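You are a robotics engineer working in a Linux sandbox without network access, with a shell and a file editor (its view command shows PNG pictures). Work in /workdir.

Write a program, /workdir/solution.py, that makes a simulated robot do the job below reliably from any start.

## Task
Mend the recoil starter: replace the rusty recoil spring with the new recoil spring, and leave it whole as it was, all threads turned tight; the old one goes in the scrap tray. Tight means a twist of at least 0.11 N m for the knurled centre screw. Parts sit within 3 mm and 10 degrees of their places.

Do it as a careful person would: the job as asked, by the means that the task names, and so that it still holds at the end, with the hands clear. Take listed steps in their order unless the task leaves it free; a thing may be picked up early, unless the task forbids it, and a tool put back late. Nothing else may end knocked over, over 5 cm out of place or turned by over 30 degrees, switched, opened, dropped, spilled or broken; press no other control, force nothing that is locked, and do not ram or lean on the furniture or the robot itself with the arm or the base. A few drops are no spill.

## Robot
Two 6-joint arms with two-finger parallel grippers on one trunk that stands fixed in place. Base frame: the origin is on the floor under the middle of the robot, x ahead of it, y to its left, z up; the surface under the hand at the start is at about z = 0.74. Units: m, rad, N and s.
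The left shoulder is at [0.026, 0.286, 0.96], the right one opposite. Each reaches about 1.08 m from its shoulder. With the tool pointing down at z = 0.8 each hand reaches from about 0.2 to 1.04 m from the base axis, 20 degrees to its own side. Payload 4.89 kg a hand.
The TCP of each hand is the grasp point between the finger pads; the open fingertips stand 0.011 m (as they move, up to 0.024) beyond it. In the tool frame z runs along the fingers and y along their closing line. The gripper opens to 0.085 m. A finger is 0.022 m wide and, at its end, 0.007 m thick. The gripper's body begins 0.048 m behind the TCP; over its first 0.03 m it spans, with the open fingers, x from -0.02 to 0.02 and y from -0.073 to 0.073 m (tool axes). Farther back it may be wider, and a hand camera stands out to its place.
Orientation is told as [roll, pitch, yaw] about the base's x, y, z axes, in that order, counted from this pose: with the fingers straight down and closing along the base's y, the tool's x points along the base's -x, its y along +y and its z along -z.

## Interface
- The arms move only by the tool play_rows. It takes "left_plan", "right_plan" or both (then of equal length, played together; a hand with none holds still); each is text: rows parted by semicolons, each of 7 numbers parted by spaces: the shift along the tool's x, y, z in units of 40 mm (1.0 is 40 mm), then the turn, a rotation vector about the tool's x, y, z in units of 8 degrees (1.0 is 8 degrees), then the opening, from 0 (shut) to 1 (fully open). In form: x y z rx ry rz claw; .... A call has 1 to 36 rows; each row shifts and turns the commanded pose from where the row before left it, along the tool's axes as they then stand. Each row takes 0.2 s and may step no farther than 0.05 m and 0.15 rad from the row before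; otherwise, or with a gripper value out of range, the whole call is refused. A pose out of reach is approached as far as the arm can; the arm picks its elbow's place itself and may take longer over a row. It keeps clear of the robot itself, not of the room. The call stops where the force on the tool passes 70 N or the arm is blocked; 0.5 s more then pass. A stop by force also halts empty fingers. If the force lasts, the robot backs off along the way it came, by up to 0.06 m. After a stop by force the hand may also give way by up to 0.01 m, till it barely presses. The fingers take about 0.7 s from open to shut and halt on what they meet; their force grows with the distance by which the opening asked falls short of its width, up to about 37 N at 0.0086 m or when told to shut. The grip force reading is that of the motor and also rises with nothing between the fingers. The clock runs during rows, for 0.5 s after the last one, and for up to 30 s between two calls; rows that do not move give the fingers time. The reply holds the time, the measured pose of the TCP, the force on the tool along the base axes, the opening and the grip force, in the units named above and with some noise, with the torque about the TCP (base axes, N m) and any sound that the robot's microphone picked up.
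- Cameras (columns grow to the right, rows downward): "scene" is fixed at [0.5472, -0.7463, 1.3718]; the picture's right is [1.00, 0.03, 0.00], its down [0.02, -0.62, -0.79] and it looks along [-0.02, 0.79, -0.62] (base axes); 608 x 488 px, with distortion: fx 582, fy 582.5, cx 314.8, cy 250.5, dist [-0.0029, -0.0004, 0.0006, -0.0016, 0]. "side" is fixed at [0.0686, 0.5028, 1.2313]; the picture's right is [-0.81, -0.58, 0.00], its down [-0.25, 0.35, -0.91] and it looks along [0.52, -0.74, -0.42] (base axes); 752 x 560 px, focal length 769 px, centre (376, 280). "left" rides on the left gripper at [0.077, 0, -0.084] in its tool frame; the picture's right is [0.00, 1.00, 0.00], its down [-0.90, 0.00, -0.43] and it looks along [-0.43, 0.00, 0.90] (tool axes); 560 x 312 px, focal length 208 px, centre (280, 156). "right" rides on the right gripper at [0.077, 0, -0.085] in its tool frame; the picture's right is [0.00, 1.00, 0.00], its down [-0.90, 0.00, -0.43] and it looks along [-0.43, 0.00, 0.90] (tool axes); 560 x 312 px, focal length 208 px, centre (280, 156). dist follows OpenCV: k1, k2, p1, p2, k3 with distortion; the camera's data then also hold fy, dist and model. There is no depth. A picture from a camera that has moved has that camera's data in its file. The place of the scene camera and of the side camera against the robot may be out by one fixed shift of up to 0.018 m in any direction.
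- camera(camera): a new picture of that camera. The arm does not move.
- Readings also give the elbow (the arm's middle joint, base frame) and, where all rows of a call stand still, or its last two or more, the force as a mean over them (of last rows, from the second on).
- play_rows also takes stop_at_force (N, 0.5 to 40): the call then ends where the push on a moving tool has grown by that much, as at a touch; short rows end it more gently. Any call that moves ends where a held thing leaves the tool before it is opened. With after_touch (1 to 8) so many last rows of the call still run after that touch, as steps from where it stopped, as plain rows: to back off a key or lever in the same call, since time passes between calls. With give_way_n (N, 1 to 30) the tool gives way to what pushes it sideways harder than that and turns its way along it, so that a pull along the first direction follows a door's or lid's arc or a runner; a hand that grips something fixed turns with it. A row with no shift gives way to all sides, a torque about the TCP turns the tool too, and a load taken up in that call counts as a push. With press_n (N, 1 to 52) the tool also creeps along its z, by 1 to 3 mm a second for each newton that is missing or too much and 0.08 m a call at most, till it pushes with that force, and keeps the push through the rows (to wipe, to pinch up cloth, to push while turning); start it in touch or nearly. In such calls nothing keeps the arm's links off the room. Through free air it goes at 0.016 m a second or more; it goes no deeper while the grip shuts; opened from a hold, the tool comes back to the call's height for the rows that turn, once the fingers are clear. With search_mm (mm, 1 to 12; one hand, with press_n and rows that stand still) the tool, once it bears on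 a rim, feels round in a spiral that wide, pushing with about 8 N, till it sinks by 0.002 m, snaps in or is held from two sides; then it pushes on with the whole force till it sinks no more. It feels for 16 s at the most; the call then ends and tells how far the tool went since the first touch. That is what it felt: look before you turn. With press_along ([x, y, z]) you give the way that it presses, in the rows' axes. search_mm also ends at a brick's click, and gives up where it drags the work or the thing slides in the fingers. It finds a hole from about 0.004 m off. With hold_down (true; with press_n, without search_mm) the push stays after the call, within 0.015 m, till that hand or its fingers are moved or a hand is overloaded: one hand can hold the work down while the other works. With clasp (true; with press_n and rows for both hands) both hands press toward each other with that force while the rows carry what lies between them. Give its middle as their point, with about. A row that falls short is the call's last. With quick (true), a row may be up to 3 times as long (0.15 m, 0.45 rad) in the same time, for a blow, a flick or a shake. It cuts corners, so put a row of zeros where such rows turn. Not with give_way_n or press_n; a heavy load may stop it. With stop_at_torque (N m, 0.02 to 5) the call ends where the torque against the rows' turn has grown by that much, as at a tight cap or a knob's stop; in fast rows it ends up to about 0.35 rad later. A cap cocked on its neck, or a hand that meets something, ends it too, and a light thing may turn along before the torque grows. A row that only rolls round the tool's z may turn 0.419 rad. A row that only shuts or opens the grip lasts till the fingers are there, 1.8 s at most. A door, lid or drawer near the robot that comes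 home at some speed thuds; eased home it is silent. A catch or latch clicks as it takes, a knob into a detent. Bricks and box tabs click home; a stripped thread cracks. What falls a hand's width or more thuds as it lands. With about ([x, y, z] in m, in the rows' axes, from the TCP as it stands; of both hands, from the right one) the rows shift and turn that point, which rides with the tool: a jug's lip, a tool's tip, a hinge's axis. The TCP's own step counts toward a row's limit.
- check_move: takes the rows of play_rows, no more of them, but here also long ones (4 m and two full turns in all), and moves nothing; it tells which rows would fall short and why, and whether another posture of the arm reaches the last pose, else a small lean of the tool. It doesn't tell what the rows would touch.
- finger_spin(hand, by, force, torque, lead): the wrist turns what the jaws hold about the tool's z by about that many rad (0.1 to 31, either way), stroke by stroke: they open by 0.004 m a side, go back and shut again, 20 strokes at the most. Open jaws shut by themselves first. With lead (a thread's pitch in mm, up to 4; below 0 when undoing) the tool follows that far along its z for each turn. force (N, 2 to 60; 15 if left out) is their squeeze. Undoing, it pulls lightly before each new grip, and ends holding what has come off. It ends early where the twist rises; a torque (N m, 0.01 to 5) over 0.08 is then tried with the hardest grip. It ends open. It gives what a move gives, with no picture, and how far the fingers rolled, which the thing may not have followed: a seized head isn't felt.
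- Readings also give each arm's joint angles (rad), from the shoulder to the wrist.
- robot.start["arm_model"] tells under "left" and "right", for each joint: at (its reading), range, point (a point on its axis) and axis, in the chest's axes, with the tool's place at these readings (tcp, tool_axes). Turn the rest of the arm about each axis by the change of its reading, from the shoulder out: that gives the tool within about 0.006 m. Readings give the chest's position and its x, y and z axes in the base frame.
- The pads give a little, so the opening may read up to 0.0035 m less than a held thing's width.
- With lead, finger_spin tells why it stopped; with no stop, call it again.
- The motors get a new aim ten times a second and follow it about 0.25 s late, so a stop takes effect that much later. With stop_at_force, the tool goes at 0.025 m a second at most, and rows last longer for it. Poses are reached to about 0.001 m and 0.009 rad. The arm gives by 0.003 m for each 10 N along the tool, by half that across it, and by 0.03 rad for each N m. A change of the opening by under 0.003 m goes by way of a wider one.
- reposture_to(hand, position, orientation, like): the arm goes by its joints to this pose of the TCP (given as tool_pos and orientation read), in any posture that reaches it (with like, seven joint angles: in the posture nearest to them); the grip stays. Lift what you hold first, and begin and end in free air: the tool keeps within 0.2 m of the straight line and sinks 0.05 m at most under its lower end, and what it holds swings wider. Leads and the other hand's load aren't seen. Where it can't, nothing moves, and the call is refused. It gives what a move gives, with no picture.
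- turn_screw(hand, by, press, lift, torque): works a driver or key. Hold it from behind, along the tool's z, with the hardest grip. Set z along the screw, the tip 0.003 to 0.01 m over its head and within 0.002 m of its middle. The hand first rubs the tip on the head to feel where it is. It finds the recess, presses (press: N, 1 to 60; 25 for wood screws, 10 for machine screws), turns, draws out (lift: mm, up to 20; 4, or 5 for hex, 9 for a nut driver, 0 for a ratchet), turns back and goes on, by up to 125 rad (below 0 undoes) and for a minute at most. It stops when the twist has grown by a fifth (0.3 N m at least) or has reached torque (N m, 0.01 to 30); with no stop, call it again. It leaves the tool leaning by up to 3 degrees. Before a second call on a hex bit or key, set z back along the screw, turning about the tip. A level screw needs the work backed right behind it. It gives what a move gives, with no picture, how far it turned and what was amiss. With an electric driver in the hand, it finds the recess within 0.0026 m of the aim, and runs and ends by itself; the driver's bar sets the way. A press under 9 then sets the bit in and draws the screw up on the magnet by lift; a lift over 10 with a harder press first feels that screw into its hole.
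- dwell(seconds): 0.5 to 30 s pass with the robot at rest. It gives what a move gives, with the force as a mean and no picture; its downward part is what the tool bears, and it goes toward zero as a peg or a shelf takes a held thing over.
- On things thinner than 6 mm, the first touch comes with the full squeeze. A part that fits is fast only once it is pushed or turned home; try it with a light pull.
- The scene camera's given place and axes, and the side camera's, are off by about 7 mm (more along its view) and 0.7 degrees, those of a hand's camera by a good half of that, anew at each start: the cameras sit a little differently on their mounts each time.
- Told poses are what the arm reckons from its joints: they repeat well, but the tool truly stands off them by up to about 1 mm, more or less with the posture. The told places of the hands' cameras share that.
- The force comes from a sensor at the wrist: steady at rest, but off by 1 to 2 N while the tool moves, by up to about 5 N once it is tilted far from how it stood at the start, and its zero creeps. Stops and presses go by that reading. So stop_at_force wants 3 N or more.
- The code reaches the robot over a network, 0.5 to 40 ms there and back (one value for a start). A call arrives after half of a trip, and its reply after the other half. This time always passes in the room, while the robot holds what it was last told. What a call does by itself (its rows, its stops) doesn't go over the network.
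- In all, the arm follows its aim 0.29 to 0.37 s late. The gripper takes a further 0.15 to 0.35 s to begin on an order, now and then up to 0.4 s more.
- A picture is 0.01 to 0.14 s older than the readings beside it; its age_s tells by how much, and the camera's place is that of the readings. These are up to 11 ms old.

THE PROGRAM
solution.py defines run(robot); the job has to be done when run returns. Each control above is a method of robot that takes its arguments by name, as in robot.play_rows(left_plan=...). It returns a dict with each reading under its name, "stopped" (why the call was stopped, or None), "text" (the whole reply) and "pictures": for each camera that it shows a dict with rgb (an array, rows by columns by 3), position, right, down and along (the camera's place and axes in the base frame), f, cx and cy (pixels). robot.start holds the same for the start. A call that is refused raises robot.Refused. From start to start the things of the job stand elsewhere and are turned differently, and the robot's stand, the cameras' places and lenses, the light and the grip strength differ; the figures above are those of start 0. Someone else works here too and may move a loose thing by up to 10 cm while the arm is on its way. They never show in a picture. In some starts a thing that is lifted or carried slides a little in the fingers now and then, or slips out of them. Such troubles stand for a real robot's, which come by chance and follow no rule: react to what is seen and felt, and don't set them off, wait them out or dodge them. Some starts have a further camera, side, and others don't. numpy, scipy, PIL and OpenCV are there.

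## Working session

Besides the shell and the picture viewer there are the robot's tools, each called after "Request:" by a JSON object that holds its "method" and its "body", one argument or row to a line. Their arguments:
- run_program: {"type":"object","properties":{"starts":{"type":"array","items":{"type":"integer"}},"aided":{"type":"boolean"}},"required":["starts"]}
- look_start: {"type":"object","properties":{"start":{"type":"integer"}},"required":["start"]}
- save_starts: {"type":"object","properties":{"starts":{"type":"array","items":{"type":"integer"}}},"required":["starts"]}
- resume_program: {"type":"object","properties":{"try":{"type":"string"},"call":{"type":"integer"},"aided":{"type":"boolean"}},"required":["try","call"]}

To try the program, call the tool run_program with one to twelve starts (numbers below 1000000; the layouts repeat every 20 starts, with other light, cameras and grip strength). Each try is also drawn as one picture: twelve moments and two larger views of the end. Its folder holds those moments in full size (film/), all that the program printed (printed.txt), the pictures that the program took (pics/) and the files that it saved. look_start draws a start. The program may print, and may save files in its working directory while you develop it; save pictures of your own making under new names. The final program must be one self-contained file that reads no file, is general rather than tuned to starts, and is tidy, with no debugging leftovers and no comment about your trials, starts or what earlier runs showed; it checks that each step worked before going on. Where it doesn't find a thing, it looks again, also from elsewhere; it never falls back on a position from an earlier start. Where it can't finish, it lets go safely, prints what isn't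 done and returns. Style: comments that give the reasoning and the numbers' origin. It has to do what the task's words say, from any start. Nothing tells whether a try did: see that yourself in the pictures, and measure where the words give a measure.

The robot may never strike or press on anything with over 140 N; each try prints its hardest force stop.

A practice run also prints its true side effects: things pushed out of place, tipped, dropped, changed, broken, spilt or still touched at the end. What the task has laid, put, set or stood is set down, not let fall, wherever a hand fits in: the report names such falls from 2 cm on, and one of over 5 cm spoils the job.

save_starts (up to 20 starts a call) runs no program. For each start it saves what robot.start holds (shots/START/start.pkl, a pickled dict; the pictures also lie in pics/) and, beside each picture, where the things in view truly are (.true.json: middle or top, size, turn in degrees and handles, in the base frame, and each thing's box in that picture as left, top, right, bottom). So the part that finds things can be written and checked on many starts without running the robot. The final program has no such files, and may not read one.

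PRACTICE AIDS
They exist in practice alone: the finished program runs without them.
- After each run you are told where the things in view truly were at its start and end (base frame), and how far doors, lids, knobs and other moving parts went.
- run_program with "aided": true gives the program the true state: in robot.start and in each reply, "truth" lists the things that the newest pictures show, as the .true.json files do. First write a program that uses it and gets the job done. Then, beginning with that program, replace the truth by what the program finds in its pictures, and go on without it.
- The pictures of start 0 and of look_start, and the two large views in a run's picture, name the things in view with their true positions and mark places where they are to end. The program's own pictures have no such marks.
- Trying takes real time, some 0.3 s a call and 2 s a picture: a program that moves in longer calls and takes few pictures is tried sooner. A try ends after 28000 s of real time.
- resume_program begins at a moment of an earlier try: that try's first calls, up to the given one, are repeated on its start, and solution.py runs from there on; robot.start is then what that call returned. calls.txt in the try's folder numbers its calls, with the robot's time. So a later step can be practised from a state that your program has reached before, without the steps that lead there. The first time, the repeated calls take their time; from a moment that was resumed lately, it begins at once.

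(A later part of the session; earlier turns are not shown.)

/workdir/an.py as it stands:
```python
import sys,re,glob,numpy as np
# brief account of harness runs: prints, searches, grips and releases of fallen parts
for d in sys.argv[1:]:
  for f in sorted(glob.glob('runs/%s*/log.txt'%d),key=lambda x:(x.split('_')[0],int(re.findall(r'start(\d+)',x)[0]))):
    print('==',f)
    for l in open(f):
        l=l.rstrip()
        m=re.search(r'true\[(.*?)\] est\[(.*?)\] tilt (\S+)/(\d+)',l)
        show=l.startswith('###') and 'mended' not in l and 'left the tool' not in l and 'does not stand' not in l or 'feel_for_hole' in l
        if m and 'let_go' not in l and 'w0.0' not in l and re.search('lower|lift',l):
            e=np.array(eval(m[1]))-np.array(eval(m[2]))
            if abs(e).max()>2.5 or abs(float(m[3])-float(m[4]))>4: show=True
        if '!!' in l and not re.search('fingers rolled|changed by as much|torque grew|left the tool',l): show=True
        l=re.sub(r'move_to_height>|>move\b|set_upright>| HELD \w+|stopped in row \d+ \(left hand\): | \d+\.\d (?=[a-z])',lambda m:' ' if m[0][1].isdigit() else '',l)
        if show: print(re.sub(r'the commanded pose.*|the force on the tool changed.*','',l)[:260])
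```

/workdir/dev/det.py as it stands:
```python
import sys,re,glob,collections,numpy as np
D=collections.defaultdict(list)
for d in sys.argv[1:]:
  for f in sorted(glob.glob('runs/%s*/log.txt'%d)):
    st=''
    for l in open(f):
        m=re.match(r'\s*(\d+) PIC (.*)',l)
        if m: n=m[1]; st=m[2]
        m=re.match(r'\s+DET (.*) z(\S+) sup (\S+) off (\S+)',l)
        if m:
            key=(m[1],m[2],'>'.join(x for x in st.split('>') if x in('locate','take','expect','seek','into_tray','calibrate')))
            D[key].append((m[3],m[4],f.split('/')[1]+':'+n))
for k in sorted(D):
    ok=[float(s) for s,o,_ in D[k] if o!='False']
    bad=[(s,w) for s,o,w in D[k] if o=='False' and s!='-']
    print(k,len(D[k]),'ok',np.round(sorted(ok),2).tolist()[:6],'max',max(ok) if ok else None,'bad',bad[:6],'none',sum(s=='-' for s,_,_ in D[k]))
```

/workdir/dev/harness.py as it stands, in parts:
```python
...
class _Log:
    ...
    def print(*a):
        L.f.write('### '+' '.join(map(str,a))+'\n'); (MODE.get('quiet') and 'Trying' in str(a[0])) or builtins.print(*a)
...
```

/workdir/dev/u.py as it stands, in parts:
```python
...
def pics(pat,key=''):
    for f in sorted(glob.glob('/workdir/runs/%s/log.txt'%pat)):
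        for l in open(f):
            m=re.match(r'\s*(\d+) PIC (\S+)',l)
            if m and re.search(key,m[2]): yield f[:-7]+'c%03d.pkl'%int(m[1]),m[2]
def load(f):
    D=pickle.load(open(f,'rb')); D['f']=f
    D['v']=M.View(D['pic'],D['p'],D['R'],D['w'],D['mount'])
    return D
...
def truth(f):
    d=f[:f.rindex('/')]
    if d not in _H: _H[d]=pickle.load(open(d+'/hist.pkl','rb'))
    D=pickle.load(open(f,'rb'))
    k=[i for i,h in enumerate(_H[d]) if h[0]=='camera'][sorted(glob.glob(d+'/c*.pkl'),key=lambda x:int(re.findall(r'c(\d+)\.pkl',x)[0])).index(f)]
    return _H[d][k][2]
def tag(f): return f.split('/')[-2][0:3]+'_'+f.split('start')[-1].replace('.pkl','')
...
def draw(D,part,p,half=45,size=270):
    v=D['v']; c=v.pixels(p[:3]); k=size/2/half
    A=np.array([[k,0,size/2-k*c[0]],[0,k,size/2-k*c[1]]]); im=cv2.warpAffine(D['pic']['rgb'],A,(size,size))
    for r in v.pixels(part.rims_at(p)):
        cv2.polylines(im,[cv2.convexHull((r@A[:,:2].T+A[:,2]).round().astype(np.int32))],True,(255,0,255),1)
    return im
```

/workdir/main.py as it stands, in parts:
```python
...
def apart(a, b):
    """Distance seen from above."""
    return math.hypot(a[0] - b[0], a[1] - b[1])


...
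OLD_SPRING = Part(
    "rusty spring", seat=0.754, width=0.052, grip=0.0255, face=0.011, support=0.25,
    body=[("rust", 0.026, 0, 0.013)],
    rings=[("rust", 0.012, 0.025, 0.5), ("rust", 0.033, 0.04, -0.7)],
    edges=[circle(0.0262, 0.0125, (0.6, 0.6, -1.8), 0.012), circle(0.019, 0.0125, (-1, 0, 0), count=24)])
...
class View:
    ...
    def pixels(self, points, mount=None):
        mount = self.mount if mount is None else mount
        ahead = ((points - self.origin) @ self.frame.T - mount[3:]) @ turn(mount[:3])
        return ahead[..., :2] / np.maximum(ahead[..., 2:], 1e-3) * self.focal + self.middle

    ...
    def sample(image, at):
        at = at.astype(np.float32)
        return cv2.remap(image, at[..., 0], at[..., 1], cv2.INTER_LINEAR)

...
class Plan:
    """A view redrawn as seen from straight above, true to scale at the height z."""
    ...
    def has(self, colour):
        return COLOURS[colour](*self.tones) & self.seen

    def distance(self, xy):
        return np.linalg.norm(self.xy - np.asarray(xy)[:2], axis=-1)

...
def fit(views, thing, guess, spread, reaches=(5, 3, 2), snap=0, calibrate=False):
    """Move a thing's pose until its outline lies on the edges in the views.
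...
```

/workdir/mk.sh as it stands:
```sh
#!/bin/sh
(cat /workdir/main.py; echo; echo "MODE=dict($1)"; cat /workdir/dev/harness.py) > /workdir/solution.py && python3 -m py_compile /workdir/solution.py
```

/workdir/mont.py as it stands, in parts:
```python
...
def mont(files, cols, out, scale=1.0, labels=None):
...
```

```bash
cd /workdir && ls runs | tail -12 && python3 an.py 036 | grep -v 'out of reach' | cut -c1-220 | head -60; python3 dev/det.py 036 | head -40
```

```text
035_start4
035_start7
036_start40
036_start41
036_start42
036_start43
036_start44
036_start45
036_start46
036_start47
036_start48
036_start49
== runs/036_start40/log.txt
== runs/036_start41/log.txt
194  screw_home>insert>feel_for_hole p[708.9, 120.8, 853.1] o[0.0, -0.01, -0.01] w23.1 F[0.1, -0.2, 0.8] true[-0.8, -0.9, 25.1] est[-0.4, -0.2, 25.5] tilt 0/1 !! the left tool went since the first touch: [-0.0004, 0.0, -
== runs/036_start42/log.txt
== runs/036_start43/log.txt
== runs/036_start44/log.txt
== runs/036_start45/log.txt
125  onto_post>insert>feel_for_hole p[508.8, 20.2, 779.0] o[-0.0, -0.01, -0.01] w51.6 F[0.7, 0.3, 0.0] r true[0.0, -0.2, 24.5] est[-0.2, 0.3, 25.4] tilt 0/1 !! the left tool went since the first touch: [-0.001, 0.0009, -
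== runs/036_start46/log.txt
157  onto_post>insert>feel_for_hole p[560.2, 171.0, 805.8] o[-0.0, -0.01, -1.54] w55.9 F[-0.8, -1.2, 0.5]  true[0.2, -0.0, 38.8] est[-0.0, 0.8, 39.2] tilt 0/0 !! the left tool went since the first touch: [0.0006, 0.0008,
== runs/036_start47/log.txt
== runs/036_start48/log.txt
== runs/036_start49/log.txt
('cam plate', '0.740', 'expect') 10 ok [1.0, 1.0, 1.0, 1.0, 1.0, 1.0] max 1.0 bad [] none 0
('cam plate', '0.740', 'take') 10 ok [1.0, 1.0, 1.0, 1.0, 1.0, 1.0] max 1.0 bad [] none 0
('cam plate', '0.740', 'take>locate') 10 ok [1.0, 1.0, 1.0, 1.0, 1.0, 1.0] max 1.0 bad [] none 0
('cam plate', '0.809', 'expect') 10 ok [0.98, 1.0, 1.0, 1.0, 1.0, 1.0] max 1.0 bad [] none 0
('cam plate', '0.809', 'take') 10 ok [0.98, 1.0, 1.0, 1.0, 1.0, 1.0] max 1.0 bad [] none 0
('cam plate', '0.809', 'take>locate') 20 ok [0.98, 1.0, 1.0, 1.0, 1.0, 1.0] max 1.0 bad [] none 10
('centre screw', '0.762', 'expect') 10 ok [0.73, 0.73, 0.79, 0.81, 0.83, 0.88] max 0.98 bad [] none 0
('centre screw', '0.762', 'take') 10 ok [0.71, 0.79, 0.79, 0.79, 0.79, 0.83] max 0.98 bad [] none 0
('centre screw', '0.762', 'take>locate') 10 ok [0.79, 0.88, 0.88, 0.9, 0.96, 0.96] max 1.0 bad [] none 0
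('centre screw', '0.828', 'take>locate') 10 ok [] max None bad [] none 10
('new spring', '0.740', 'seek') 10 ok [0.53, 0.58, 0.62, 0.64, 0.72, 0.79] max 0.99 bad [] none 0
('new spring', '0.740', 'take') 11 ok [1.0, 1.0, 1.0, 1.0, 1.0, 1.0] max 1.0 bad [] none 0
('new spring', '0.740', 'take>locate') 12 ok [0.79, 0.94, 0.94, 0.97, 0.99, 1.0] max 1.0 bad [] none 0
('new spring', '0.754', 'expect') 10 ok [0.82, 0.82, 0.82, 0.82, 0.82, 0.82] max 0.86 bad [] none 0
('new spring', '0.754', 'take>locate') 12 ok [] max None bad [] none 12
('rope reel', '0.740', 'expect') 10 ok [0.94, 0.97, 0.98, 0.99, 1.0, 1.0] max 1.0 bad [] none 0
('rope reel', '0.740', 'take') 10 ok [0.94, 0.94, 0.94, 0.97, 0.97, 0.99] max 0.99 bad [] none 0
('rope reel', '0.740', 'take>locate') 10 ok [0.99, 1.0, 1.0, 1.0, 1.0, 1.0] max 1.0 bad [] none 0
('rope reel', '0.767', 'expect') 10 ok [0.95, 0.97, 0.97, 0.99, 1.0, 1.0] max 1.0 bad [] none 0
('rope reel', '0.767', 'take') 10 ok [0.99, 1.0, 1.0, 1.0, 1.0, 1.0] max 1.0 bad [] none 0
('rope reel', '0.767', 'take>locate') 20 ok [1.0, 1.0, 1.0, 1.0, 1.0, 1.0] max 1.0 bad [] none 10
('rusty spring', '0.744', 'into_tray') 10 ok [0.82, 0.82, 0.96, 0.97, 0.99, 0.99] max 1.0 bad [] none 0
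('rusty spring', '0.754', 'take') 10 ok [0.29, 0.31, 0.35, 0.36, 0.4, 0.44] max 0.5 bad [] none 0
('rusty spring', '0.754', 'take>locate') 10 ok [0.33, 0.33, 0.39, 0.47, 0.49, 0.5] max 0.58 bad [] none 0
('scrap tray', '0.740', 'into_tray') 20 ok [0.96, 1.0, 1.0, 1.0, 1.0, 1.0] max 1.0 bad [] none 0
('scrap tray', '0.740', 'seek') 10 ok [0.97, 1.0, 1.0, 1.0, 1.0, 1.0] max 1.0 bad [] none 0
('screw stand', '0.740', 'calibrate') 10 ok [1.0, 1.0, 1.0, 1.0, 1.0, 1.0] max 1.0 bad [] none 0
('screw stand', '0.740', 'seek') 10 ok [1.0, 1.0, 1.0, 1.0, 1.0, 1.0] max 1.0 bad [] none 0
('starter', '0.740', 'seek') 10 ok [0.73, 0.89, 0.89, 0.9, 0.95, 0.95] max 0.98 bad [] none 0
```

```bash
cd /workdir && python3 - <<'E'
import pickle
h=pickle.load(open('runs/036_start46/hist.pkl','rb'))
last=None
for i,(n,st,T) in enumerate(h):
    c=T.get('friction coil')
    k=None if c is None else (tuple(round(x,3) for x in c['centre']),c.get('tilt'))
    if k!=last: print(i,st,k); last=k
E
diff main.py dev/main_v3.py
```

```text
81 onto_bench>expect>look ((0.56, 0.17, 0.801), 0)
94 onto_bench>carry>lift>move_to_height>move ((0.56, 0.17, 0.867), 0)
95 onto_bench>carry>move ((0.385, 0.17, 0.866), 0)
96 onto_bench>lower>move_to_height>move ((0.386, 0.17, 0.774), 0)
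151 take>close_on>grip ((0.385, 0.17, 0.774), 0)
152 onto_post>insert>carry>lift>move_to_height>move ((0.385, 0.169, 0.866), 0)
153 onto_post>insert>carry>move ((0.559, 0.17, 0.867), 0)
154 onto_post>insert>settle>move ((0.559, 0.17, 0.859), 0)
155 onto_post>insert>lower>move_to_height>move ((0.56, 0.17, 0.853), 0)
156 onto_post>insert>feel_for_hole ((0.56, 0.17, 0.801), 0)
797c797
<             for _ in range(4):
---
>             for _ in range(3):
926,927c926
<         if part is not COIL:        # from so near, each of its turns looks like its rim
<             pose = detect(view, part, pose, 0.008, pose[2])
---
>         pose = detect(view, part, pose, 0.008, pose[2])
```

```bash
cd /workdir && grep -h 'DET rusty spring z0.754' runs/0{28,29,30,31,32,33,34,35,36}*/log.txt | awk '{print $6,$8}' | sort -n | awk '{printf "%s/%s ",$1,$2}'; echo; cat dev/u.py; cat dev/t4.py; cat mont.py | head -30
```

```text
-/False -/False -/False -/False 0.28/0.2 0.29/0.2 0.31/0.4 0.33/0.5 0.33/0.6 0.35/3.5 0.36/0.3 0.38/0.5 0.39/0.2 0.39/0.4 0.40/0.1 0.43/0.6 0.44/0.5 0.46/0.6 0.47/0.4 0.47/1.4 0.49/0.6 0.49/0.7 0.50/0.4 0.50/0.6 0.51/0.8 0.54/0.5 0.57/0.8 0.58/0.4 
import sys,re,glob,pickle,math,numpy as np,cv2
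sys.path.insert(0,'/workdir')
import main as M
from mont import mont
def pics(pat,key=''):
    for f in sorted(glob.glob('/workdir/runs/%s/log.txt'%pat)):
        for l in open(f):
            m=re.match(r'\s*(\d+) PIC (\S+)',l)
            if m and re.search(key,m[2]): yield f[:-7]+'c%03d.pkl'%int(m[1]),m[2]
def load(f):
    D=pickle.load(open(f,'rb')); D['f']=f
    D['v']=M.View(D['pic'],D['p'],D['R'],D['w'],D['mount'])
    return D
_H={}
def truth(f):
    d=f[:f.rindex('/')]
    if d not in _H: _H[d]=pickle.load(open(d+'/hist.pkl','rb'))
    D=pickle.load(open(f,'rb'))
    k=[i for i,h in enumerate(_H[d]) if h[0]=='camera'][sorted(glob.glob(d+'/c*.pkl'),key=lambda x:int(re.findall(r'c(\d+)\.pkl',x)[0])).index(f)]
    return _H[d][k][2]
def tag(f): return f.split('/')[-2][0:3]+'_'+f.split('start')[-1].replace('.pkl','')
NM={'new spring':'new recoil spring','rusty spring':'rusty recoil spring','centre screw':'knurled centre screw'}
DZ={'new spring':.0065,'rusty spring':.0065,'rope reel':.018,'cam plate':.006,'centre screw':.001,'friction coil':.008}
def ht(p):
    a=M.axes_of(p)[:,2]; return round(math.degrees(math.atan2(a[1],a[0]))),round(math.degrees(math.acos(np.clip(a[2],-1,1))))
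def err(part,p,T):
    t=T[NM.get(part.name,part.name)]
    return ((p[:3]+DZ[part.name]*M.axes_of(p)[:,2]-t['centre'])*1e3).round(1).tolist(),'z%.3f'%t['centre'][2],'head,tilt',ht(p),'true tilt',t.get('tilt'),'yaw',t.get('yaw')
def draw(D,part,p,half=45,size=270):
    v=D['v']; c=v.pixels(p[:3]); k=size/2/half
    A=np.array([[k,0,size/2-k*c[0]],[0,k,size/2-k*c[1]]]); im=cv2.warpAffine(D['pic']['rgb'],A,(size,size))
    for r in v.pixels(part.rims_at(p)):
        cv2.polylines(im,[cv2.convexHull((r@A[:,:2].T+A[:,2]).round().astype(np.int32))],True,(255,0,255),1)
    return im
from u import *
import os
def fset(run,n):
    d='/workdir/runs/%s/'%run
    name,near,within,k,t=pickle.load(open(d+'f%03d.pkl'%n,'rb'))
    fs=[f for f in sorted(glob.glob(d+'c*.pkl'),key=lambda x:int(re.findall(r'c(\d+)\.pkl',x)[0])) if int(re.findall(r'c(\d+)\.pkl',f)[0])<=n]
    Ds=[]
    for f in fs[::-1]:
        if len(Ds)==k: break
        D=load(f)
        if k==3 and within<0.2 or 'leads' in D['st']: Ds.insert(0,D)
    part=[p for p in vars(M).values() if isinstance(p,M.Part) and p.name==name][0]
    return Ds,part,near,within,t
if __name__=='__main__':
    ims=[]
    for a in sys.argv[1:]:
        run,n=a.split(':'); Ds,part,near,within,t=fset(run,int(n))
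        p,s=M.fallen_pose([D['v'] for D in Ds],part,near,within)
        print(a,s,p is not None and (p[:3].round(3),ht(p)),t and t['centre'])
        for D in Ds:
            v=D['v']; im=D['pic']['rgb'].copy()
            if p is not None:
                for r in v.pixels(part.rims_at(p)): cv2.polylines(im,[cv2.convexHull(r.round().astype(np.int32))],True,(255,0,255),1)
            ims.append(im)
        for D in Ds:
            v=D['v']; o=np.zeros_like(D['pic']['rgb'])
            for c in part.body[::-1]: o[v.has[c.colour]]=(255,255,255) if c.colour==part.widest.colour else (0,100,255)
            o[v.clear==0]=o[v.clear==0]//3+np.array([60,0,0],np.uint8); ims.append(o)
    mont(ims,3,'/workdir/m.png',1.0)
import sys, numpy as np
from PIL import Image, ImageDraw
def mont(files, cols, out, scale=1.0, labels=None):
    ims=[Image.open(f).convert('RGB') if isinstance(f,str) else Image.fromarray(f) for f in files]
    ims=[i.resize((int(i.width*scale),int(i.height*scale)),Image.LANCZOS) for i in ims]
    w=max(i.width for i in ims);h=max(i.height for i in ims)
    rows=(len(ims)+cols-1)//cols
    M=Image.new('RGB',(w*cols,h*rows))
    d=ImageDraw.Draw(M)
    for k,i in enumerate(ims):
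        M.paste(i,((k%cols)*w,(k//cols)*h))
        d.text(((k%cols)*w+3,(k//cols)*h+3),str(labels[k] if labels else k),fill=(255,255,0))
    M.save(out)
if __name__=='__main__':
    mont(sys.argv[4:],int(sys.argv[2]),sys.argv[1],float(sys.argv[3]))
```

```bash
cd /workdir/dev && cat > t6.py <<'E'
from u import *
# ring shares of the rusty spring in the housing
res=[];ims=[]
for f,st in pics('0[23]*','take'):
    D=pickle.load(open(f,'rb'))
    if D['post'] is None or D.get('held'): continue
    T=truth(f)
    t=T.get('rusty recoil spring'); r=T.get('rope reel')
    if not t or abs(t['centre'][2]-0.7605)>0.002 or M.apart(t['centre'],D['post'])>0.004 or M.apart(r['centre'],D['post'])<0.05 or M.apart(D['p'],D['post'])>0.01: continue
    D=load(f); v=D['v']
    pl=M.Plan(v,D['post'],0.05,0.754+0.011); d=pl.distance(D['post'])
    sh=[]
    for c,a,b,s in M.OLD_SPRING.rings:
        ring=(d>=a)&(d<=b); w=pl.has(c) if s>0 else pl.seen&~pl.has(c)
        sh.append(w[ring].mean()/max(pl.seen[ring].mean(),0.55))
    p,s=M.fit([v],M.OLD_SPRING,[*D['post'],0.754,0,0,0],[.01,.01,0,0,0,0],snap=8)
    res.append((round(s,2),np.round(sh,2).tolist(),round(M.apart(p,D['post'])*1e3,1),tag(f),round(D['p'][2],3)))
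    ims.append((s,draw(D,M.OLD_SPRING,p,60)))
res.sort()
for r in res[:14]: print(r)
print(len(res),np.min([r[1] for r in res],0),max(r[2] for r in res))
ims.sort(key=lambda x:x[0]); mont([i for _,i in ims[:4]+ims[-4:]],4,'/workdir/m.png')
E
python3 t6.py
```

```text
(np.float64(0.28), [0.82, 1.0], 0.5, '032_14/c252', np.float64(0.814))
(np.float64(0.28), [0.83, 1.0], 0.6, '024_14/c113', np.float64(0.814))
(np.float64(0.29), [0.82, 1.0], 0.2, '024_14/c127', np.float64(0.815))
(np.float64(0.29), [0.82, 1.0], 0.4, '020_2/c114', np.float64(0.814))
(np.float64(0.29), [0.82, 1.0], 0.4, '024_13/c128', np.float64(0.88))
(np.float64(0.29), [0.82, 1.0], 0.4, '036_45/c098', np.float64(0.814))
(np.float64(0.31), [0.79, 1.0], 0.5, '024_13/c134', np.float64(0.815))
(np.float64(0.31), [0.83, 1.0], 0.1, '036_42/c107', np.float64(0.814))
(np.float64(0.32), [0.82, 1.0], 0.4, '026_25/c118', np.float64(0.88))
(np.float64(0.32), [0.82, 1.0], 0.8, '024_5/c116', np.float64(0.814))
(np.float64(0.33), [0.81, 1.0], 0.5, '036_42/c104', np.float64(0.88))
(np.float64(0.35), [0.83, 1.0], 0.3, '024_17/c111', np.float64(0.879))
(np.float64(0.35), [0.83, 1.0], 0.3, '026_25/c124', np.float64(0.814))
(np.float64(0.35), [0.83, 1.0], 0.4, '020_2/c109', np.float64(0.879))
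69 [0.79 0.98] 3.5
```

```bash
cd /workdir && sed -i 's/face=0.011, support=0.25,/face=0.011, support=0.15,/' main.py && grep -n 'support=0.15' main.py && ./mk.sh "drop=('rope reel','rusty spring'),tops=('onto_post','into_tray'),phases=(2,6,2),quiet=1"
```

```text
223:    "rusty spring", seat=0.754, width=0.052, grip=0.0255, face=0.011, support=0.15,
```

Request:
{"method": "run_program", "body": {
  "starts": [50,51,52,53,54,55,56,57],
  "aided": true
}}

```text
start 50: the program ran to its end; ended at 464 s after 156 calls; force stops 0; side effects: none; picture: runs/037_start50/film.png
truly, at the start (base frame, m): new recoil spring middle [0.504, 0.193, 0.747], turned 23.0 degrees; rope reel middle [0.66, 0.17, 0.785], turned -90.0 degrees; yellow starter pawl middle [0.66, 0.152, 0.8], turned -90.0 degrees; yellow starter pawl middle [0.66, 0.188, 0.8], turned 90.0 degrees; friction coil middle [0.66, 0.17, 0.801], turned -90.0 degrees; cam plate middle [0.66, 0.17, 0.815], turned -90.0 degrees; knurled centre screw middle [0.66, 0.17, 0.823], turned -90.0 degrees; scrap tray top [0.62, -0.135, 0.744], turned 90.0 degrees; scrap tray middle [0.62, -0.135, 0.754], turned -90.0 degrees; starter leaflet middle [0.974, 0.14, 0.873], turned -94.0 degrees
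truly, at the end (base frame, m): new recoil spring middle [0.504, 0.193, 0.747], turned 23.0 degrees; rope reel middle [0.495, 0.035, 0.758], turned -90.0 degrees; yellow starter pawl middle [0.495, 0.016, 0.773], turned -90.0 degrees; yellow starter pawl middle [0.495, 0.053, 0.773], turned 90.0 degrees; friction coil middle [0.495, 0.035, 0.774], turned -90.0 degrees; cam plate middle [0.575, 0.35, 0.746], turned -90.0 degrees; knurled centre screw middle [0.65, 0.006, 0.763], turned 63.0 degrees; rusty recoil spring middle [0.626, 0.019, 0.774], turned -155.0 degrees; scrap tray top [0.62, -0.135, 0.744], turned 90.0 degrees
Stopped: there is no room on the bench. Not done: put the rusty spring in the scrap tray; fit the new spring; put the reel back; see that the friction coil is on the post; put the cam plate back; put the screw back and turn it tight.

start 51: the program ran to its end; ended at 950 s after 327 calls; force stops 0; side effects: none; picture: runs/037_start51/film.png
truly, at the start (base frame, m): new recoil spring middle [0.341, 0.043, 0.747], turned -96.0 degrees; rope reel middle [0.51, 0.12, 0.785], turned -90.0 degrees; yellow starter pawl middle [0.51, 0.102, 0.8], turned -90.0 degrees; yellow starter pawl middle [0.51, 0.138, 0.8], turned 90.0 degrees; cam plate middle [0.51, 0.12, 0.815], turned -90.0 degrees; knurled centre screw middle [0.51, 0.12, 0.823], turned -90.0 degrees; scrap tray top [0.47, -0.185, 0.744], turned 90.0 degrees; scrap tray middle [0.47, -0.185, 0.754], turned -90.0 degrees; starter leaflet middle [0.778, 0.114, 0.873], turned -82.0 degrees; blue retaining cap middle [0.656, -0.52, 0.754], turned -90.0 degrees; rubber damper middle [0.598, -0.52, 0.756], turned -90.0 degrees; bronze pivot bush middle [0.54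, -0.52, 0.757], turned -90.0 degrees; hand cleaner tin middle [0.965, -0.43, 0.79], turned -100.0 degrees; blue retaining cap middle [0.656, -0.57, 0.754], turned -90.0 degrees
truly, at the end (base frame, m): new recoil spring middle [0.511, 0.12, 0.761], turned -96.0 degrees; rope reel middle [0.51, 0.119, 0.785], turned -87.0 degrees; yellow starter pawl middle [0.511, 0.101, 0.8], turned -87.0 degrees; yellow starter pawl middle [0.508, 0.138, 0.8], turned 92.0 degrees; friction coil middle [0.51, 0.12, 0.801], turned 72.0 degrees; cam plate middle [0.51, 0.12, 0.815], turned -90.0 degrees; knurled centre screw middle [0.51, 0.12, 0.823], turned 79.0 degrees; rusty recoil spring middle [0.468, -0.185, 0.75], turned 1.0 degrees; scrap tray top [0.47, -0.185, 0.744], turned 90.0 degrees; starter leaflet middle [0.778, 0.114, 0.873], turned -82.0 degrees; scrap tray middle [0.47, -0.185, 0.754], turned -90.0 degrees; bronze pivot bush middle [0.54, -0.57, 0.757], turned -90.0 degrees; bronze pivot bush middle [0.54, -0.52, 0.757], turned -90.0 degrees; rubber damper middle [0.598, -0.57, 0.756], turned -90.0 degrees; rubber damper middle [0.598, -0.52, 0.756], turned -90.0 degrees; needle bearing middle [0.656, -0.67, 0.773], turned -90.0 degrees
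The starter is mended, and the rusty spring is in the scrap tray.

start 52: the program ran to its end; ended at 808 s after 256 calls; force stops 0; side effects: none; picture: runs/037_start52/film.png
truly, at the start (base frame, m): new recoil spring middle [0.581, -0.032, 0.747], turned -19.0 degrees; rope reel middle [0.71, 0.12, 0.785], turned -90.0 degrees; yellow starter pawl middle [0.71, 0.102, 0.8], turned -90.0 degrees; yellow starter pawl middle [0.71, 0.138, 0.8], turned 90.0 degrees; cam plate middle [0.71, 0.12, 0.815], turned -90.0 degrees; knurled centre screw middle [0.71, 0.12, 0.823], turned -90.0 degrees; scrap tray top [0.67, -0.185, 0.744], turned 90.0 degrees; scrap tray middle [0.67, -0.185, 0.754], turned -90.0 degrees
truly, at the end (base frame, m): new recoil spring middle [0.71, 0.12, 0.761], turned -18.0 degrees; rope reel middle [0.71, 0.12, 0.785], turned -89.0 degrees; yellow starter pawl middle [0.711, 0.101, 0.8], turned -88.0 degrees; yellow starter pawl middle [0.709, 0.138, 0.8], turned 92.0 degrees; friction coil middle [0.71, 0.12, 0.801], turned -89.0 degrees; cam plate middle [0.71, 0.12, 0.815], turned -90.0 degrees; knurled centre screw middle [0.71, 0.12, 0.823], turned 82.0 degrees; rusty recoil spring middle [0.67, -0.185, 0.75], turned -90.0 degrees; scrap tray top [0.67, -0.185, 0.744], turned 90.0 degrees; starter leaflet middle [1.026, 0.07, 0.873], turned -102.0 degrees; scrap tray middle [0.67, -0.185, 0.754], turned -90.0 degrees
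The starter is mended, and the rusty spring is in the scrap tray.

start 53: the program ran to its end; ended at 630 s after 278 calls; force stops 0; side effects: none; picture: runs/037_start53/film.png
truly, at the start (base frame, m): new recoil spring middle [0.802, -0.026, 0.747], turned -95.0 degrees; rope reel middle [0.771, 0.163, 0.785], turned -45.0 degrees; yellow starter pawl middle [0.784, 0.15, 0.8], turned -45.0 degrees; yellow starter pawl middle [0.758, 0.176, 0.8], turned 135.0 degrees; friction coil middle [0.771, 0.163, 0.801], turned -45.0 degrees; cam plate middle [0.771, 0.163, 0.815], turned -45.0 degrees; knurled centre screw middle [0.771, 0.163, 0.823], turned -45.0 degrees; scrap tray top [0.958, -0.081, 0.744], turned 135.0 degrees; scrap tray middle [0.958, -0.081, 0.754], turned -45.0 degrees
truly, at the end (base frame, m): new recoil spring middle [0.77, 0.163, 0.761], turned -95.0 degrees; rope reel middle [0.521, 0.262, 0.758], turned 69.0 degrees; yellow starter pawl middle [0.536, 0.267, 0.773], turned 176.0 degrees; yellow starter pawl middle [0.649, 0.308, 0.746], turned -30.0 degrees; friction coil middle [0.629, 0.261, 0.748], turned -152.0 degrees; cam plate middle [0.641, 0.033, 0.746], turned -45.0 degrees; knurled centre screw middle [0.88, 0.038, 0.763], turned 131.0 degrees; rusty recoil spring middle [0.952, -0.078, 0.75], turned -46.0 degrees; scrap tray top [0.958, -0.081, 0.744], turned 135.0 degrees
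Stopped: a pawl has come off the rope reel. Not done: put the reel back; see that the friction coil is on the post; put the cam plate back; put the screw back and turn it tight.

start 54: the program ran to its end; ended at 691 s after 256 calls; force stops 0; side effects: none; picture: runs/037_start54/film.png
truly, at the start (base frame, m): new recoil spring middle [0.389, 0.05, 0.747], turned 16.0 degrees; rope reel middle [0.56, 0.02, 0.785], turned -90.0 degrees; yellow starter pawl middle [0.56, 0.002, 0.8], turned -90.0 degrees; yellow starter pawl middle [0.56, 0.039, 0.8], turned 90.0 degrees; friction coil middle [0.56, 0.02, 0.801], turned -90.0 degrees; cam plate middle [0.56, 0.02, 0.815], turned -90.0 degrees; knurled centre screw middle [0.56, 0.02, 0.823], turned -90.0 degrees; scrap tray top [0.369, -0.213, 0.744], turned -61.0 degrees; scrap tray middle [0.369, -0.213, 0.754], turned 119.0 degrees; bronze pivot bush middle [0.59, -0.62, 0.757], turned -90.0 degrees; rubber damper middle [0.648, -0.62, 0.756], turned -90.0 degrees; blue retaining cap middle [0.706, -0.62, 0.754], turned -90.0 degrees; bronze pivot bush middle [0.59, -0.67, 0.757], turned -90.0 degrees; rubber damper middle [0.648, -0.67, 0.756], turned -90.0 degrees; starter leaflet middle [0.897, -0.045, 0.873], turned -106.0 degrees; blue retaining cap middle [0.706, -0.67, 0.754], turned -90.0 degrees
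truly, at the end (base frame, m): new recoil spring middle [0.56, 0.02, 0.761], turned 16.0 degrees; rope reel middle [0.354, 0.061, 0.758], turned 45.0 degrees; yellow starter pawl middle [0.374, 0.058, 0.773], turned 180.0 degrees; yellow starter pawl middle [0.373, 0.217, 0.747], turned -168.0 degrees; friction coil middle [0.465, 0.32, 0.748], turned -89.0 degrees; cam plate middle [0.52, 0.206, 0.746], turned -80.0 degrees; knurled centre screw middle [0.55, -0.144, 0.763], turned 81.0 degrees; rusty recoil spring middle [0.368, -0.215, 0.75], turned -74.0 degrees; scrap tray top [0.369, -0.213, 0.744], turned -61.0 degrees; scrap tray middle [0.369, -0.213, 0.754], turned 119.0 degrees; bronze pivot bush middle [0.59, -0.62, 0.757], turned -90.0 degrees; bronze pivot bush middle [0.59, -0.67, 0.757], turned -90.0 degrees; rubber damper middle [0.648, -0.62, 0.756], turned -90.0 degrees
Stopped: a pawl has come off the rope reel. Not done: put the reel back; see that the friction coil is on the post; put the cam plate back; put the screw back and turn it tight.

start 55: the program ran to its end; ended at 878 s after 300 calls; force stops 0; side effects: none; picture: runs/037_start55/film.png
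truly, at the start (base frame, m): new recoil spring middle [0.415, 0.041, 0.747], turned -53.0 degrees; rope reel middle [0.61, 0.12, 0.785], turned -90.0 degrees; yellow starter pawl middle [0.61, 0.102, 0.8], turned -90.0 degrees; yellow starter pawl middle [0.61, 0.138, 0.8], turned 90.0 degrees; friction coil middle [0.61, 0.12, 0.801], turned -90.0 degrees; cam plate middle [0.61, 0.12, 0.815], turned -90.0 degrees; knurled centre screw middle [0.61, 0.12, 0.823], turned -90.0 degrees; scrap tray top [0.57, -0.185, 0.744], turned 90.0 degrees; scrap tray middle [0.57, -0.185, 0.754], turned -90.0 degrees; starter leaflet middle [0.865, 0.179, 0.873], turned -90.0 degrees
truly, at the end (base frame, m): new recoil spring middle [0.61, 0.119, 0.761], turned -52.0 degrees; rope reel middle [0.61, 0.119, 0.785], turned -88.0 degrees; yellow starter pawl middle [0.611, 0.101, 0.8], turned -89.0 degrees; yellow starter pawl middle [0.609, 0.138, 0.8], turned 93.0 degrees; friction coil middle [0.61, 0.12, 0.801], turned 4.0 degrees; cam plate middle [0.61, 0.12, 0.815], turned -90.0 degrees; knurled centre screw middle [0.61, 0.12, 0.823], turned 84.0 degrees; rusty recoil spring middle [0.57, -0.188, 0.75], turned -90.0 degrees; scrap tray top [0.57, -0.185, 0.744], turned 90.0 degrees; starter leaflet middle [0.865, 0.179, 0.873], turned -90.0 degrees; scrap tray middle [0.57, -0.185, 0.754], turned -90.0 degrees
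The starter is mended, and the rusty spring is in the scrap tray.

start 56: the program ran to its end; ended at 454 s after 144 calls; force stops 0; side effects: none; picture: runs/037_start56/film.png
truly, at the start (base frame, m): new recoil spring middle [0.409, 0.037, 0.747], turned -149.0 degrees; rope reel middle [0.56, 0.07, 0.785], turned -90.0 degrees; yellow starter pawl middle [0.56, 0.052, 0.8], turned -90.0 degrees; yellow starter pawl middle [0.56, 0.089, 0.8], turned 90.0 degrees; cam plate middle [0.56, 0.07, 0.815], turned -90.0 degrees; knurled centre screw middle [0.56, 0.07, 0.823], turned -90.0 degrees; scrap tray top [0.52, -0.235, 0.744], turned 90.0 degrees; scrap tray middle [0.52, -0.235, 0.754], turned -90.0 degrees; rubber damper middle [0.648, -0.57, 0.756], turned -90.0 degrees; blue retaining cap middle [0.706, -0.57, 0.754], turned -90.0 degrees; bronze pivot bush middle [0.59, -0.57, 0.757], turned -90.0 degrees; starter leaflet middle [0.789, 0.073, 0.873], turned -100.0 degrees; rubber damper middle [0.648, -0.62, 0.756], turned -90.0 degrees; blue retaining cap middle [0.706, -0.62, 0.754], turned -90.0 degrees; bronze pivot bush middle [0.59, -0.62, 0.757], turned -90.0 degrees; hand cleaner tin middle [1.015, -0.48, 0.79], turned -100.0 degrees
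truly, at the end (base frame, m): new recoil spring middle [0.409, 0.037, 0.747], turned -149.0 degrees; rope reel middle [0.411, -0.09, 0.758], turned -90.0 degrees; yellow starter pawl middle [0.411, -0.108, 0.773], turned -90.0 degrees; yellow starter pawl middle [0.411, -0.071, 0.773], turned 90.0 degrees; friction coil middle [0.411, -0.09, 0.774], turned -90.0 degrees; cam plate middle [0.505, 0.255, 0.746], turned -90.0 degrees; knurled centre screw middle [0.55, -0.096, 0.763], turned 83.0 degrees; rusty recoil spring middle [0.554, -0.064, 0.763], turned 139.0 degrees; scrap tray top [0.52, -0.235, 0.744], turned 90.0 degrees; bronze pivot bush middle [0.59, -0.57, 0.757], turned -90.0 degrees; bronze pivot bush middle [0.59, -0.62, 0.757], turned -90.0 degrees; rubber damper middle [0.648, -0.57, 0.756], turned -90.0 degrees; rubber damper middle [0.648, -0.62, 0.756], turned -90.0 degrees
Stopped: there is no room on the bench. Not done: put the rusty spring in the scrap tray; fit the new spring; put the reel back; see that the friction coil is on the post; put the cam plate back; put the screw back and turn it tight.

start 57: the program ran to its end; ended at 1043 s after 379 calls; force stops 0; side effects: none; picture: runs/037_start57/film.png
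truly, at the start (base frame, m): new recoil spring middle [0.305, 0.032, 0.747], turned -70.0 degrees; rope reel middle [0.51, 0.12, 0.785], turned -90.0 degrees; yellow starter pawl middle [0.51, 0.102, 0.8], turned -90.0 degrees; yellow starter pawl middle [0.51, 0.138, 0.8], turned 90.0 degrees; cam plate middle [0.51, 0.12, 0.815], turned -90.0 degrees; knurled centre screw middle [0.51, 0.12, 0.823], turned -90.0 degrees; scrap tray top [0.47, -0.185, 0.744], turned 90.0 degrees; starter leaflet middle [0.717, 0.001, 0.873], turned -100.0 degrees; scrap tray middle [0.47, -0.185, 0.754], turned -90.0 degrees; starter grips carton middle [0.95, 0.45, 0.78], turned -83.0 degrees
truly, at the end (base frame, m): new recoil spring middle [0.511, 0.12, 0.761], turned -71.0 degrees; rope reel middle [0.51, 0.12, 0.785], turned 91.0 degrees; yellow starter pawl middle [0.509, 0.138, 0.8], turned 91.0 degrees; yellow starter pawl middle [0.51, 0.101, 0.802], turned -96.0 degrees; friction coil middle [0.51, 0.12, 0.801], turned 125.0 degrees; cam plate middle [0.51, 0.12, 0.815], turned -85.0 degrees; knurled centre screw middle [0.51, 0.12, 0.823], turned 167.0 degrees; rusty recoil spring middle [0.466, -0.186, 0.75], turned 8.0 degrees; scrap tray top [0.47, -0.185, 0.744], turned 90.0 degrees; starter leaflet middle [0.717, 0.001, 0.873], turned -100.0 degrees; scrap tray middle [0.47, -0.185, 0.754], turned -90.0 degrees; needle bearing middle [0.656, -0.67, 0.773], turned -90.0 degrees
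The starter is mended, and the rusty spring is in the scrap tray.
```

```bash
cd /workdir && python3 an.py 037 | grep -v 'out of reach' | grep -v FALLEN | cut -c1-200 | head -70
```

```text
== runs/037_start50/log.txt
### DROP call 123 z857 rusty spring into_tray carry 7/16: [-25.0, -151.0] z773 tilt 57 yaw -106.0
### Trying again: the rusty spring is not in the fingers.
### Stopped: there is no room on the bench. Not done: put the rusty spring in the scrap tray; fit the new spring; put the reel back; see that the friction coil is on the post; put the cam plate back; 
== runs/037_start51/log.txt
### DROP call 114 z858 rusty spring into_tray carry 10/16: [-28.0, -218.0] z751 tilt 11 yaw -89.0
129  into_tray>lift>move p[481.7, -100.2, 857.9] o[0.0, -0.0, -1.58] w52.2 F[0.3, -0.6, -1.0] true[2.2, 0.3, 20.4] est[0.3, 0.0, 25.6] tilt 11/0
132  into_tray>lower_onto>lower>move p[470.2, -186.0, 766.1] o[0.0, -0.0, -0.01] w52.2 F[-0.7, -0.5, 2.5] true[2.3, 0.9, 20.6] est[0.3, 0.0, 25.6] tilt 3/0
### DROP call 168 z872 rope reel onto_post carry 2/10: [-120.0, 67.0] z764 tilt 8 yaw -89.0; [-122.0, 47.0] z779 tilt 8 yaw -89.0; [-123.0, 84.0] z780 tilt 8 yaw 91.0; [-126.0, 65.0] z780 tilt 8 yaw -
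284  onto_post>insert>feel_for_hole p[508.7, 118.9, 837.9] o[0.01, -0.01, 0.0] w25.9 F[0.4, 0.2, 1.4] p true[-1.1, 0.9, 28.9] est[-0.2, 0.2, 28.8] tilt 1/1 !! the left tool went since the first touch:
== runs/037_start52/log.txt
### DROP call 118 z833 rusty spring into_tray lower 1/19: [-42.0, -305.0] z750 tilt 0 yaw -90.0
### Trying again: the rusty spring is not in the fingers.
### DROP call 178 z835 rope reel onto_post lower 2/13: [0.0, 0.0] z785 tilt 0 yaw -89.0; [0.0, -18.0] z800 tilt 0 yaw -91.0; [-1.0, 19.0] z800 tilt 0 yaw 92.0; [0.0, 0.0] z801 tilt 0 yaw -90.0
179  onto_post>insert>lower>move p[710.0, 119.9, 834.7] o[-0.0, 0.0, -1.53] w13.9 F[-2.6, 0.8, 1.1]  true[-0.2, -0.1, 67.7] est[-0.3, -0.5, 39.1] tilt 0/0
### Trying again: the rope reel is not in the fingers.
== runs/037_start53/log.txt
### DROP call 128 z856 rusty spring into_tray carry 3/15: [55.0, -99.0] z751 tilt 10 yaw -64.0
144  into_tray>lift>move p[827.3, 60.6, 858.3] o[0.0, 0.0, -0.79] w50.5 F[0.7, -0.9, -2.1] true[3.3, 0.0, 21.8] est[0.2, 0.1, 25.6] tilt 9/0
171  into_tray>carry>lift>move p[947.2, -74.6, 868.3] o[0.0, -0.5, -0.52] w50.5 F[0.1, -0.2, -2.7] true[3.3, -0.3, 22.1] est[0.2, 0.1, 25.6] tilt 37/29
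187  into_tray>lower_onto>lower>move p[946.8, -75.6, 778.8] o[-0.0, -0.5, -0.51] w50.5 F[0.3, -0.5, 0.1] true[2.8, -0.0, 21.8] est[0.2, 0.1, 25.6] tilt 36/29 !! 
### DROP call 230 z872 rope reel onto_post carry 7/10: [-89.0, 62.0] z779 tilt 26 yaw -61.0; [-100.0, 52.0] z794 tilt 26 yaw 48.0; [-122.0, 146.0] z746 tilt 90 yaw -30.0; [-142.0, 99.0] z748 tilt 0 ya
267  turn_over>lower_onto>lower>move p[521.4, 261.9, 783.8] o[0.0, -0.01, -1.68] w53.9 F[1.0, -0.8, -0.2]  true[0.4, -0.5, 43.8] est[0.0, -0.0, 36.8] tilt 0/0 !! 
### Stopped: a pawl has come off the rope reel. Not done: put the reel back; see that the friction coil is on the post; put the cam plate back; put the screw back and turn it tight.
== runs/037_start54/log.txt
### DROP call 117 z858 rusty spring into_tray carry 3/16: [-102.0, -158.0] z747 tilt 0 yaw -50.0
### Trying again: the rope reel is not in the fingers.
### DROP call 208 z872 rope reel onto_post carry 6/12: [-80.0, 74.0] z778 tilt 26 yaw -93.0; [-100.0, 67.0] z791 tilt 26 yaw 45.0; [-187.0, 197.0] z747 tilt 0 yaw -168.0; [-95.0, 300.0] z748 tilt 0 ya
### Stopped: a pawl has come off the rope reel. Not done: put the reel back; see that the friction coil is on the post; put the cam plate back; put the screw back and turn it tight.
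== runs/037_start55/log.txt
### DROP call 121 z828 rusty spring into_tray lift 6/16: [-0.0, 0.0] z761 tilt 0 yaw -90.0
122  into_tray>lift>move p[609.8, 120.1, 828.2] o[-0.0, 0.0, 0.0] w14.1 F[0.8, 0.6, 0.9] true[-0.2, 0.1, 73.7] est[0.1, 0.1, 25.4] tilt 0/0
### Trying again: the rusty spring is not in the fingers.
### DROP call 178 z872 rope reel onto_post carry 0/9: [-160.0, 36.0] z758 tilt 0 yaw -90.0; [-160.0, 18.0] z773 tilt 0 yaw -91.0; [-160.0, 54.0] z773 tilt 0 yaw 90.0; [-161.0, 36.0] z774 tilt 0 yaw -9
240  coil_home>coil_onto_post>insert>feel_for_hole p[609.7, 118.3, 825.8] o[-0.01, -0.0, 1.61] w20.0 F[1.6, 1.8, 0.7] true[-0.6, -0.0, 32.8] est[-0.7, 0.4, 32.6] tilt 0/0 !! the left tool went since t
== runs/037_start56/log.txt
### DROP call 113 z857 rusty spring into_tray carry 3/16: [-6.0, -134.0] z763 tilt 131 yaw 139.0
### Trying again: the rusty spring is no longer where it was.
### Trying again: the rusty spring is no longer where it was.
### Stopped: there is no room on the bench. Not done: put the rusty spring in the scrap tray; fit the new spring; put the reel back; see that the friction coil is on the post; put the cam plate back; 
== runs/037_start57/log.txt
### DROP call 109 z858 rusty spring into_tray carry 6/16: [-21.0, -97.0] z754 tilt 19 yaw -84.0
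127  into_tray>lift>move p[489.7, 20.6, 858.3] o[0.0, 0.0, -1.56] w52.8 F[0.0, 1.6, -1.5] true[2.4, 0.3, 17.8] est[0.2, -0.8, 25.5] tilt 19/0
130  into_tray>lower_onto>lower>move p[469.1, -185.9, 767.7] o[-0.0, -0.0, 0.01] w52.8 F[-0.2, 1.1, -2.0] true[2.1, -0.1, 17.2] est[0.2, -0.8, 25.5] tilt 12/0 !! 
### DROP call 170 z872 rope reel onto_post carry 7/10: [-74.0, 80.0] z778 tilt 26 yaw -117.0; [-87.0, 69.0] z795 tilt 26 yaw -116.0; [-71.0, 102.0] z791 tilt 24 yaw 56.0; [-110.0, 134.0] z750 tilt 90 
300  coil_home>turn_over>lower_onto>lower>move p[330.2, 126.4, 770.4] o[0.01, -0.44, -1.56] w19.9 F[0.8, -0.7, -0.3] true[1.4, -0.5, 31.9] est[1.4, 0.1, 32.2] tilt 179/0 !! 
317  coil_home>coil_onto_post>insert>carry>lift>move p[329.5, 113.5, 865.5] o[0.0, 0.0, 0.0] w19.2 F[0.2, 0.6, -0.1] true[-0.6, 0.5, 32.5] est[-0.1, -0.2, 32.1] tilt 180/0
322  coil_home>coil_onto_post>insert>lower>move p[509.7, 119.8, 833.7] o[0.0, 0.0, 1.59] w19.2 F[0.2, 1.4, 0.2] true[-0.3, -0.4, 32.7] est[-0.1, -0.2, 32.1] tilt 180/0
```

```bash
cd /workdir/dev && cat > t7.py <<'E'
from u import *
ims=[]
for f,st in pics(sys.argv[1],'find_lane'):
    D=load(f); v=D['v']; post=D['post']
    spot=post-[0.25,0]
    plan=M.Plan(v,spot,0.5,M.BENCH_Z,cell=0.005)
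    bare=cv2.medianBlur(plan.has('wood').astype(np.uint8),3)
    room=cv2.distanceTransform(np.pad(bare,1),cv2.DIST_L2,5)[1:-1,1:-1]*plan.cell
    xy=plan.xy
    r2=np.min([np.roll(room,c,1) for c in (-12,0,12,24)],0)
    rgb=v.sample(D['pic']['rgb'],v.pixels(np.dstack([xy,np.full(xy.shape[:2],M.BENCH_Z)])))
    o=rgb.copy(); o[bare==0]//=3; o[r2>0.06]=(0,255,0)
    d=np.linalg.norm(xy-[0.06,0.42],axis=-1); o[abs(d-0.37)<0.004]=(255,0,0); o[abs(xy[...,0]-post[0]+0.15)<0.003]=(255,0,0)
    ims.append(np.ascontiguousarray(o[::-1,::-1])); print(tag(f),post.round(2))
mont(ims[:8],4,'/workdir/m.png',1.6)
E
python3 t7.py '037*'
```

```text
037_50/c155 [0.66 0.17]
037_51/c194 [0.51 0.12]
037_53/c256 [0.77 0.16]
037_54/c234 [0.56 0.02]
037_56/c143 [0.56 0.07]
037_57/c196 [0.51 0.12]
037_57/c269 [0.51 0.12]
```

View /workdir/m.png

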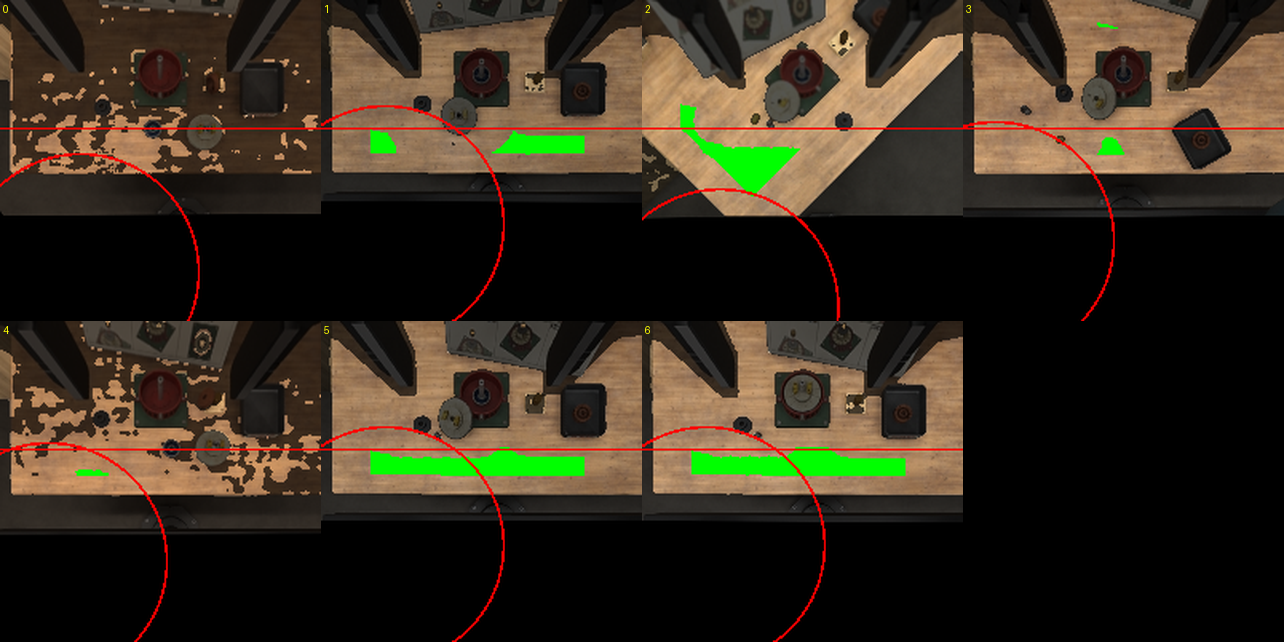

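```bash
cd /workdir/dev && cat > t8.py <<'E'
from u import *
ims=[]
for f in ['037_start50/c155','037_start56/c143','037_start51/c194']:
    D=load('/workdir/runs/%s.pkl'%f); v=D['v']
    rgb=cv2.GaussianBlur(D['pic']['rgb'].astype(np.float32),(0,0),0.6)+4
    r,y=(np.log(rgb[...,i]/rgb[...,i+1]) for i in (0,1))
    m=(abs(r-0.28)<0.16)&(abs(y-0.3)<0.18)
    print(f,np.median(rgb[m],0),m.mean())
    ims+= [D['pic']['rgb'],np.uint8(np.dstack([m]*3)*255),np.uint8(np.dstack([v.has['wood']]*3)*255)]
mont(ims,3,'/workdir/m.png',0.8)
E
python3 t8.py
```

```text
037_start50/c155 [158.72766 124.01883  89.37729] 0.8571886446886446
037_start56/c143 [156.6501   122.17368   88.829254] 0.7877403846153846
037_start51/c194 [140.62996  111.446304  82.95593 ] 0.5332474816849817
```

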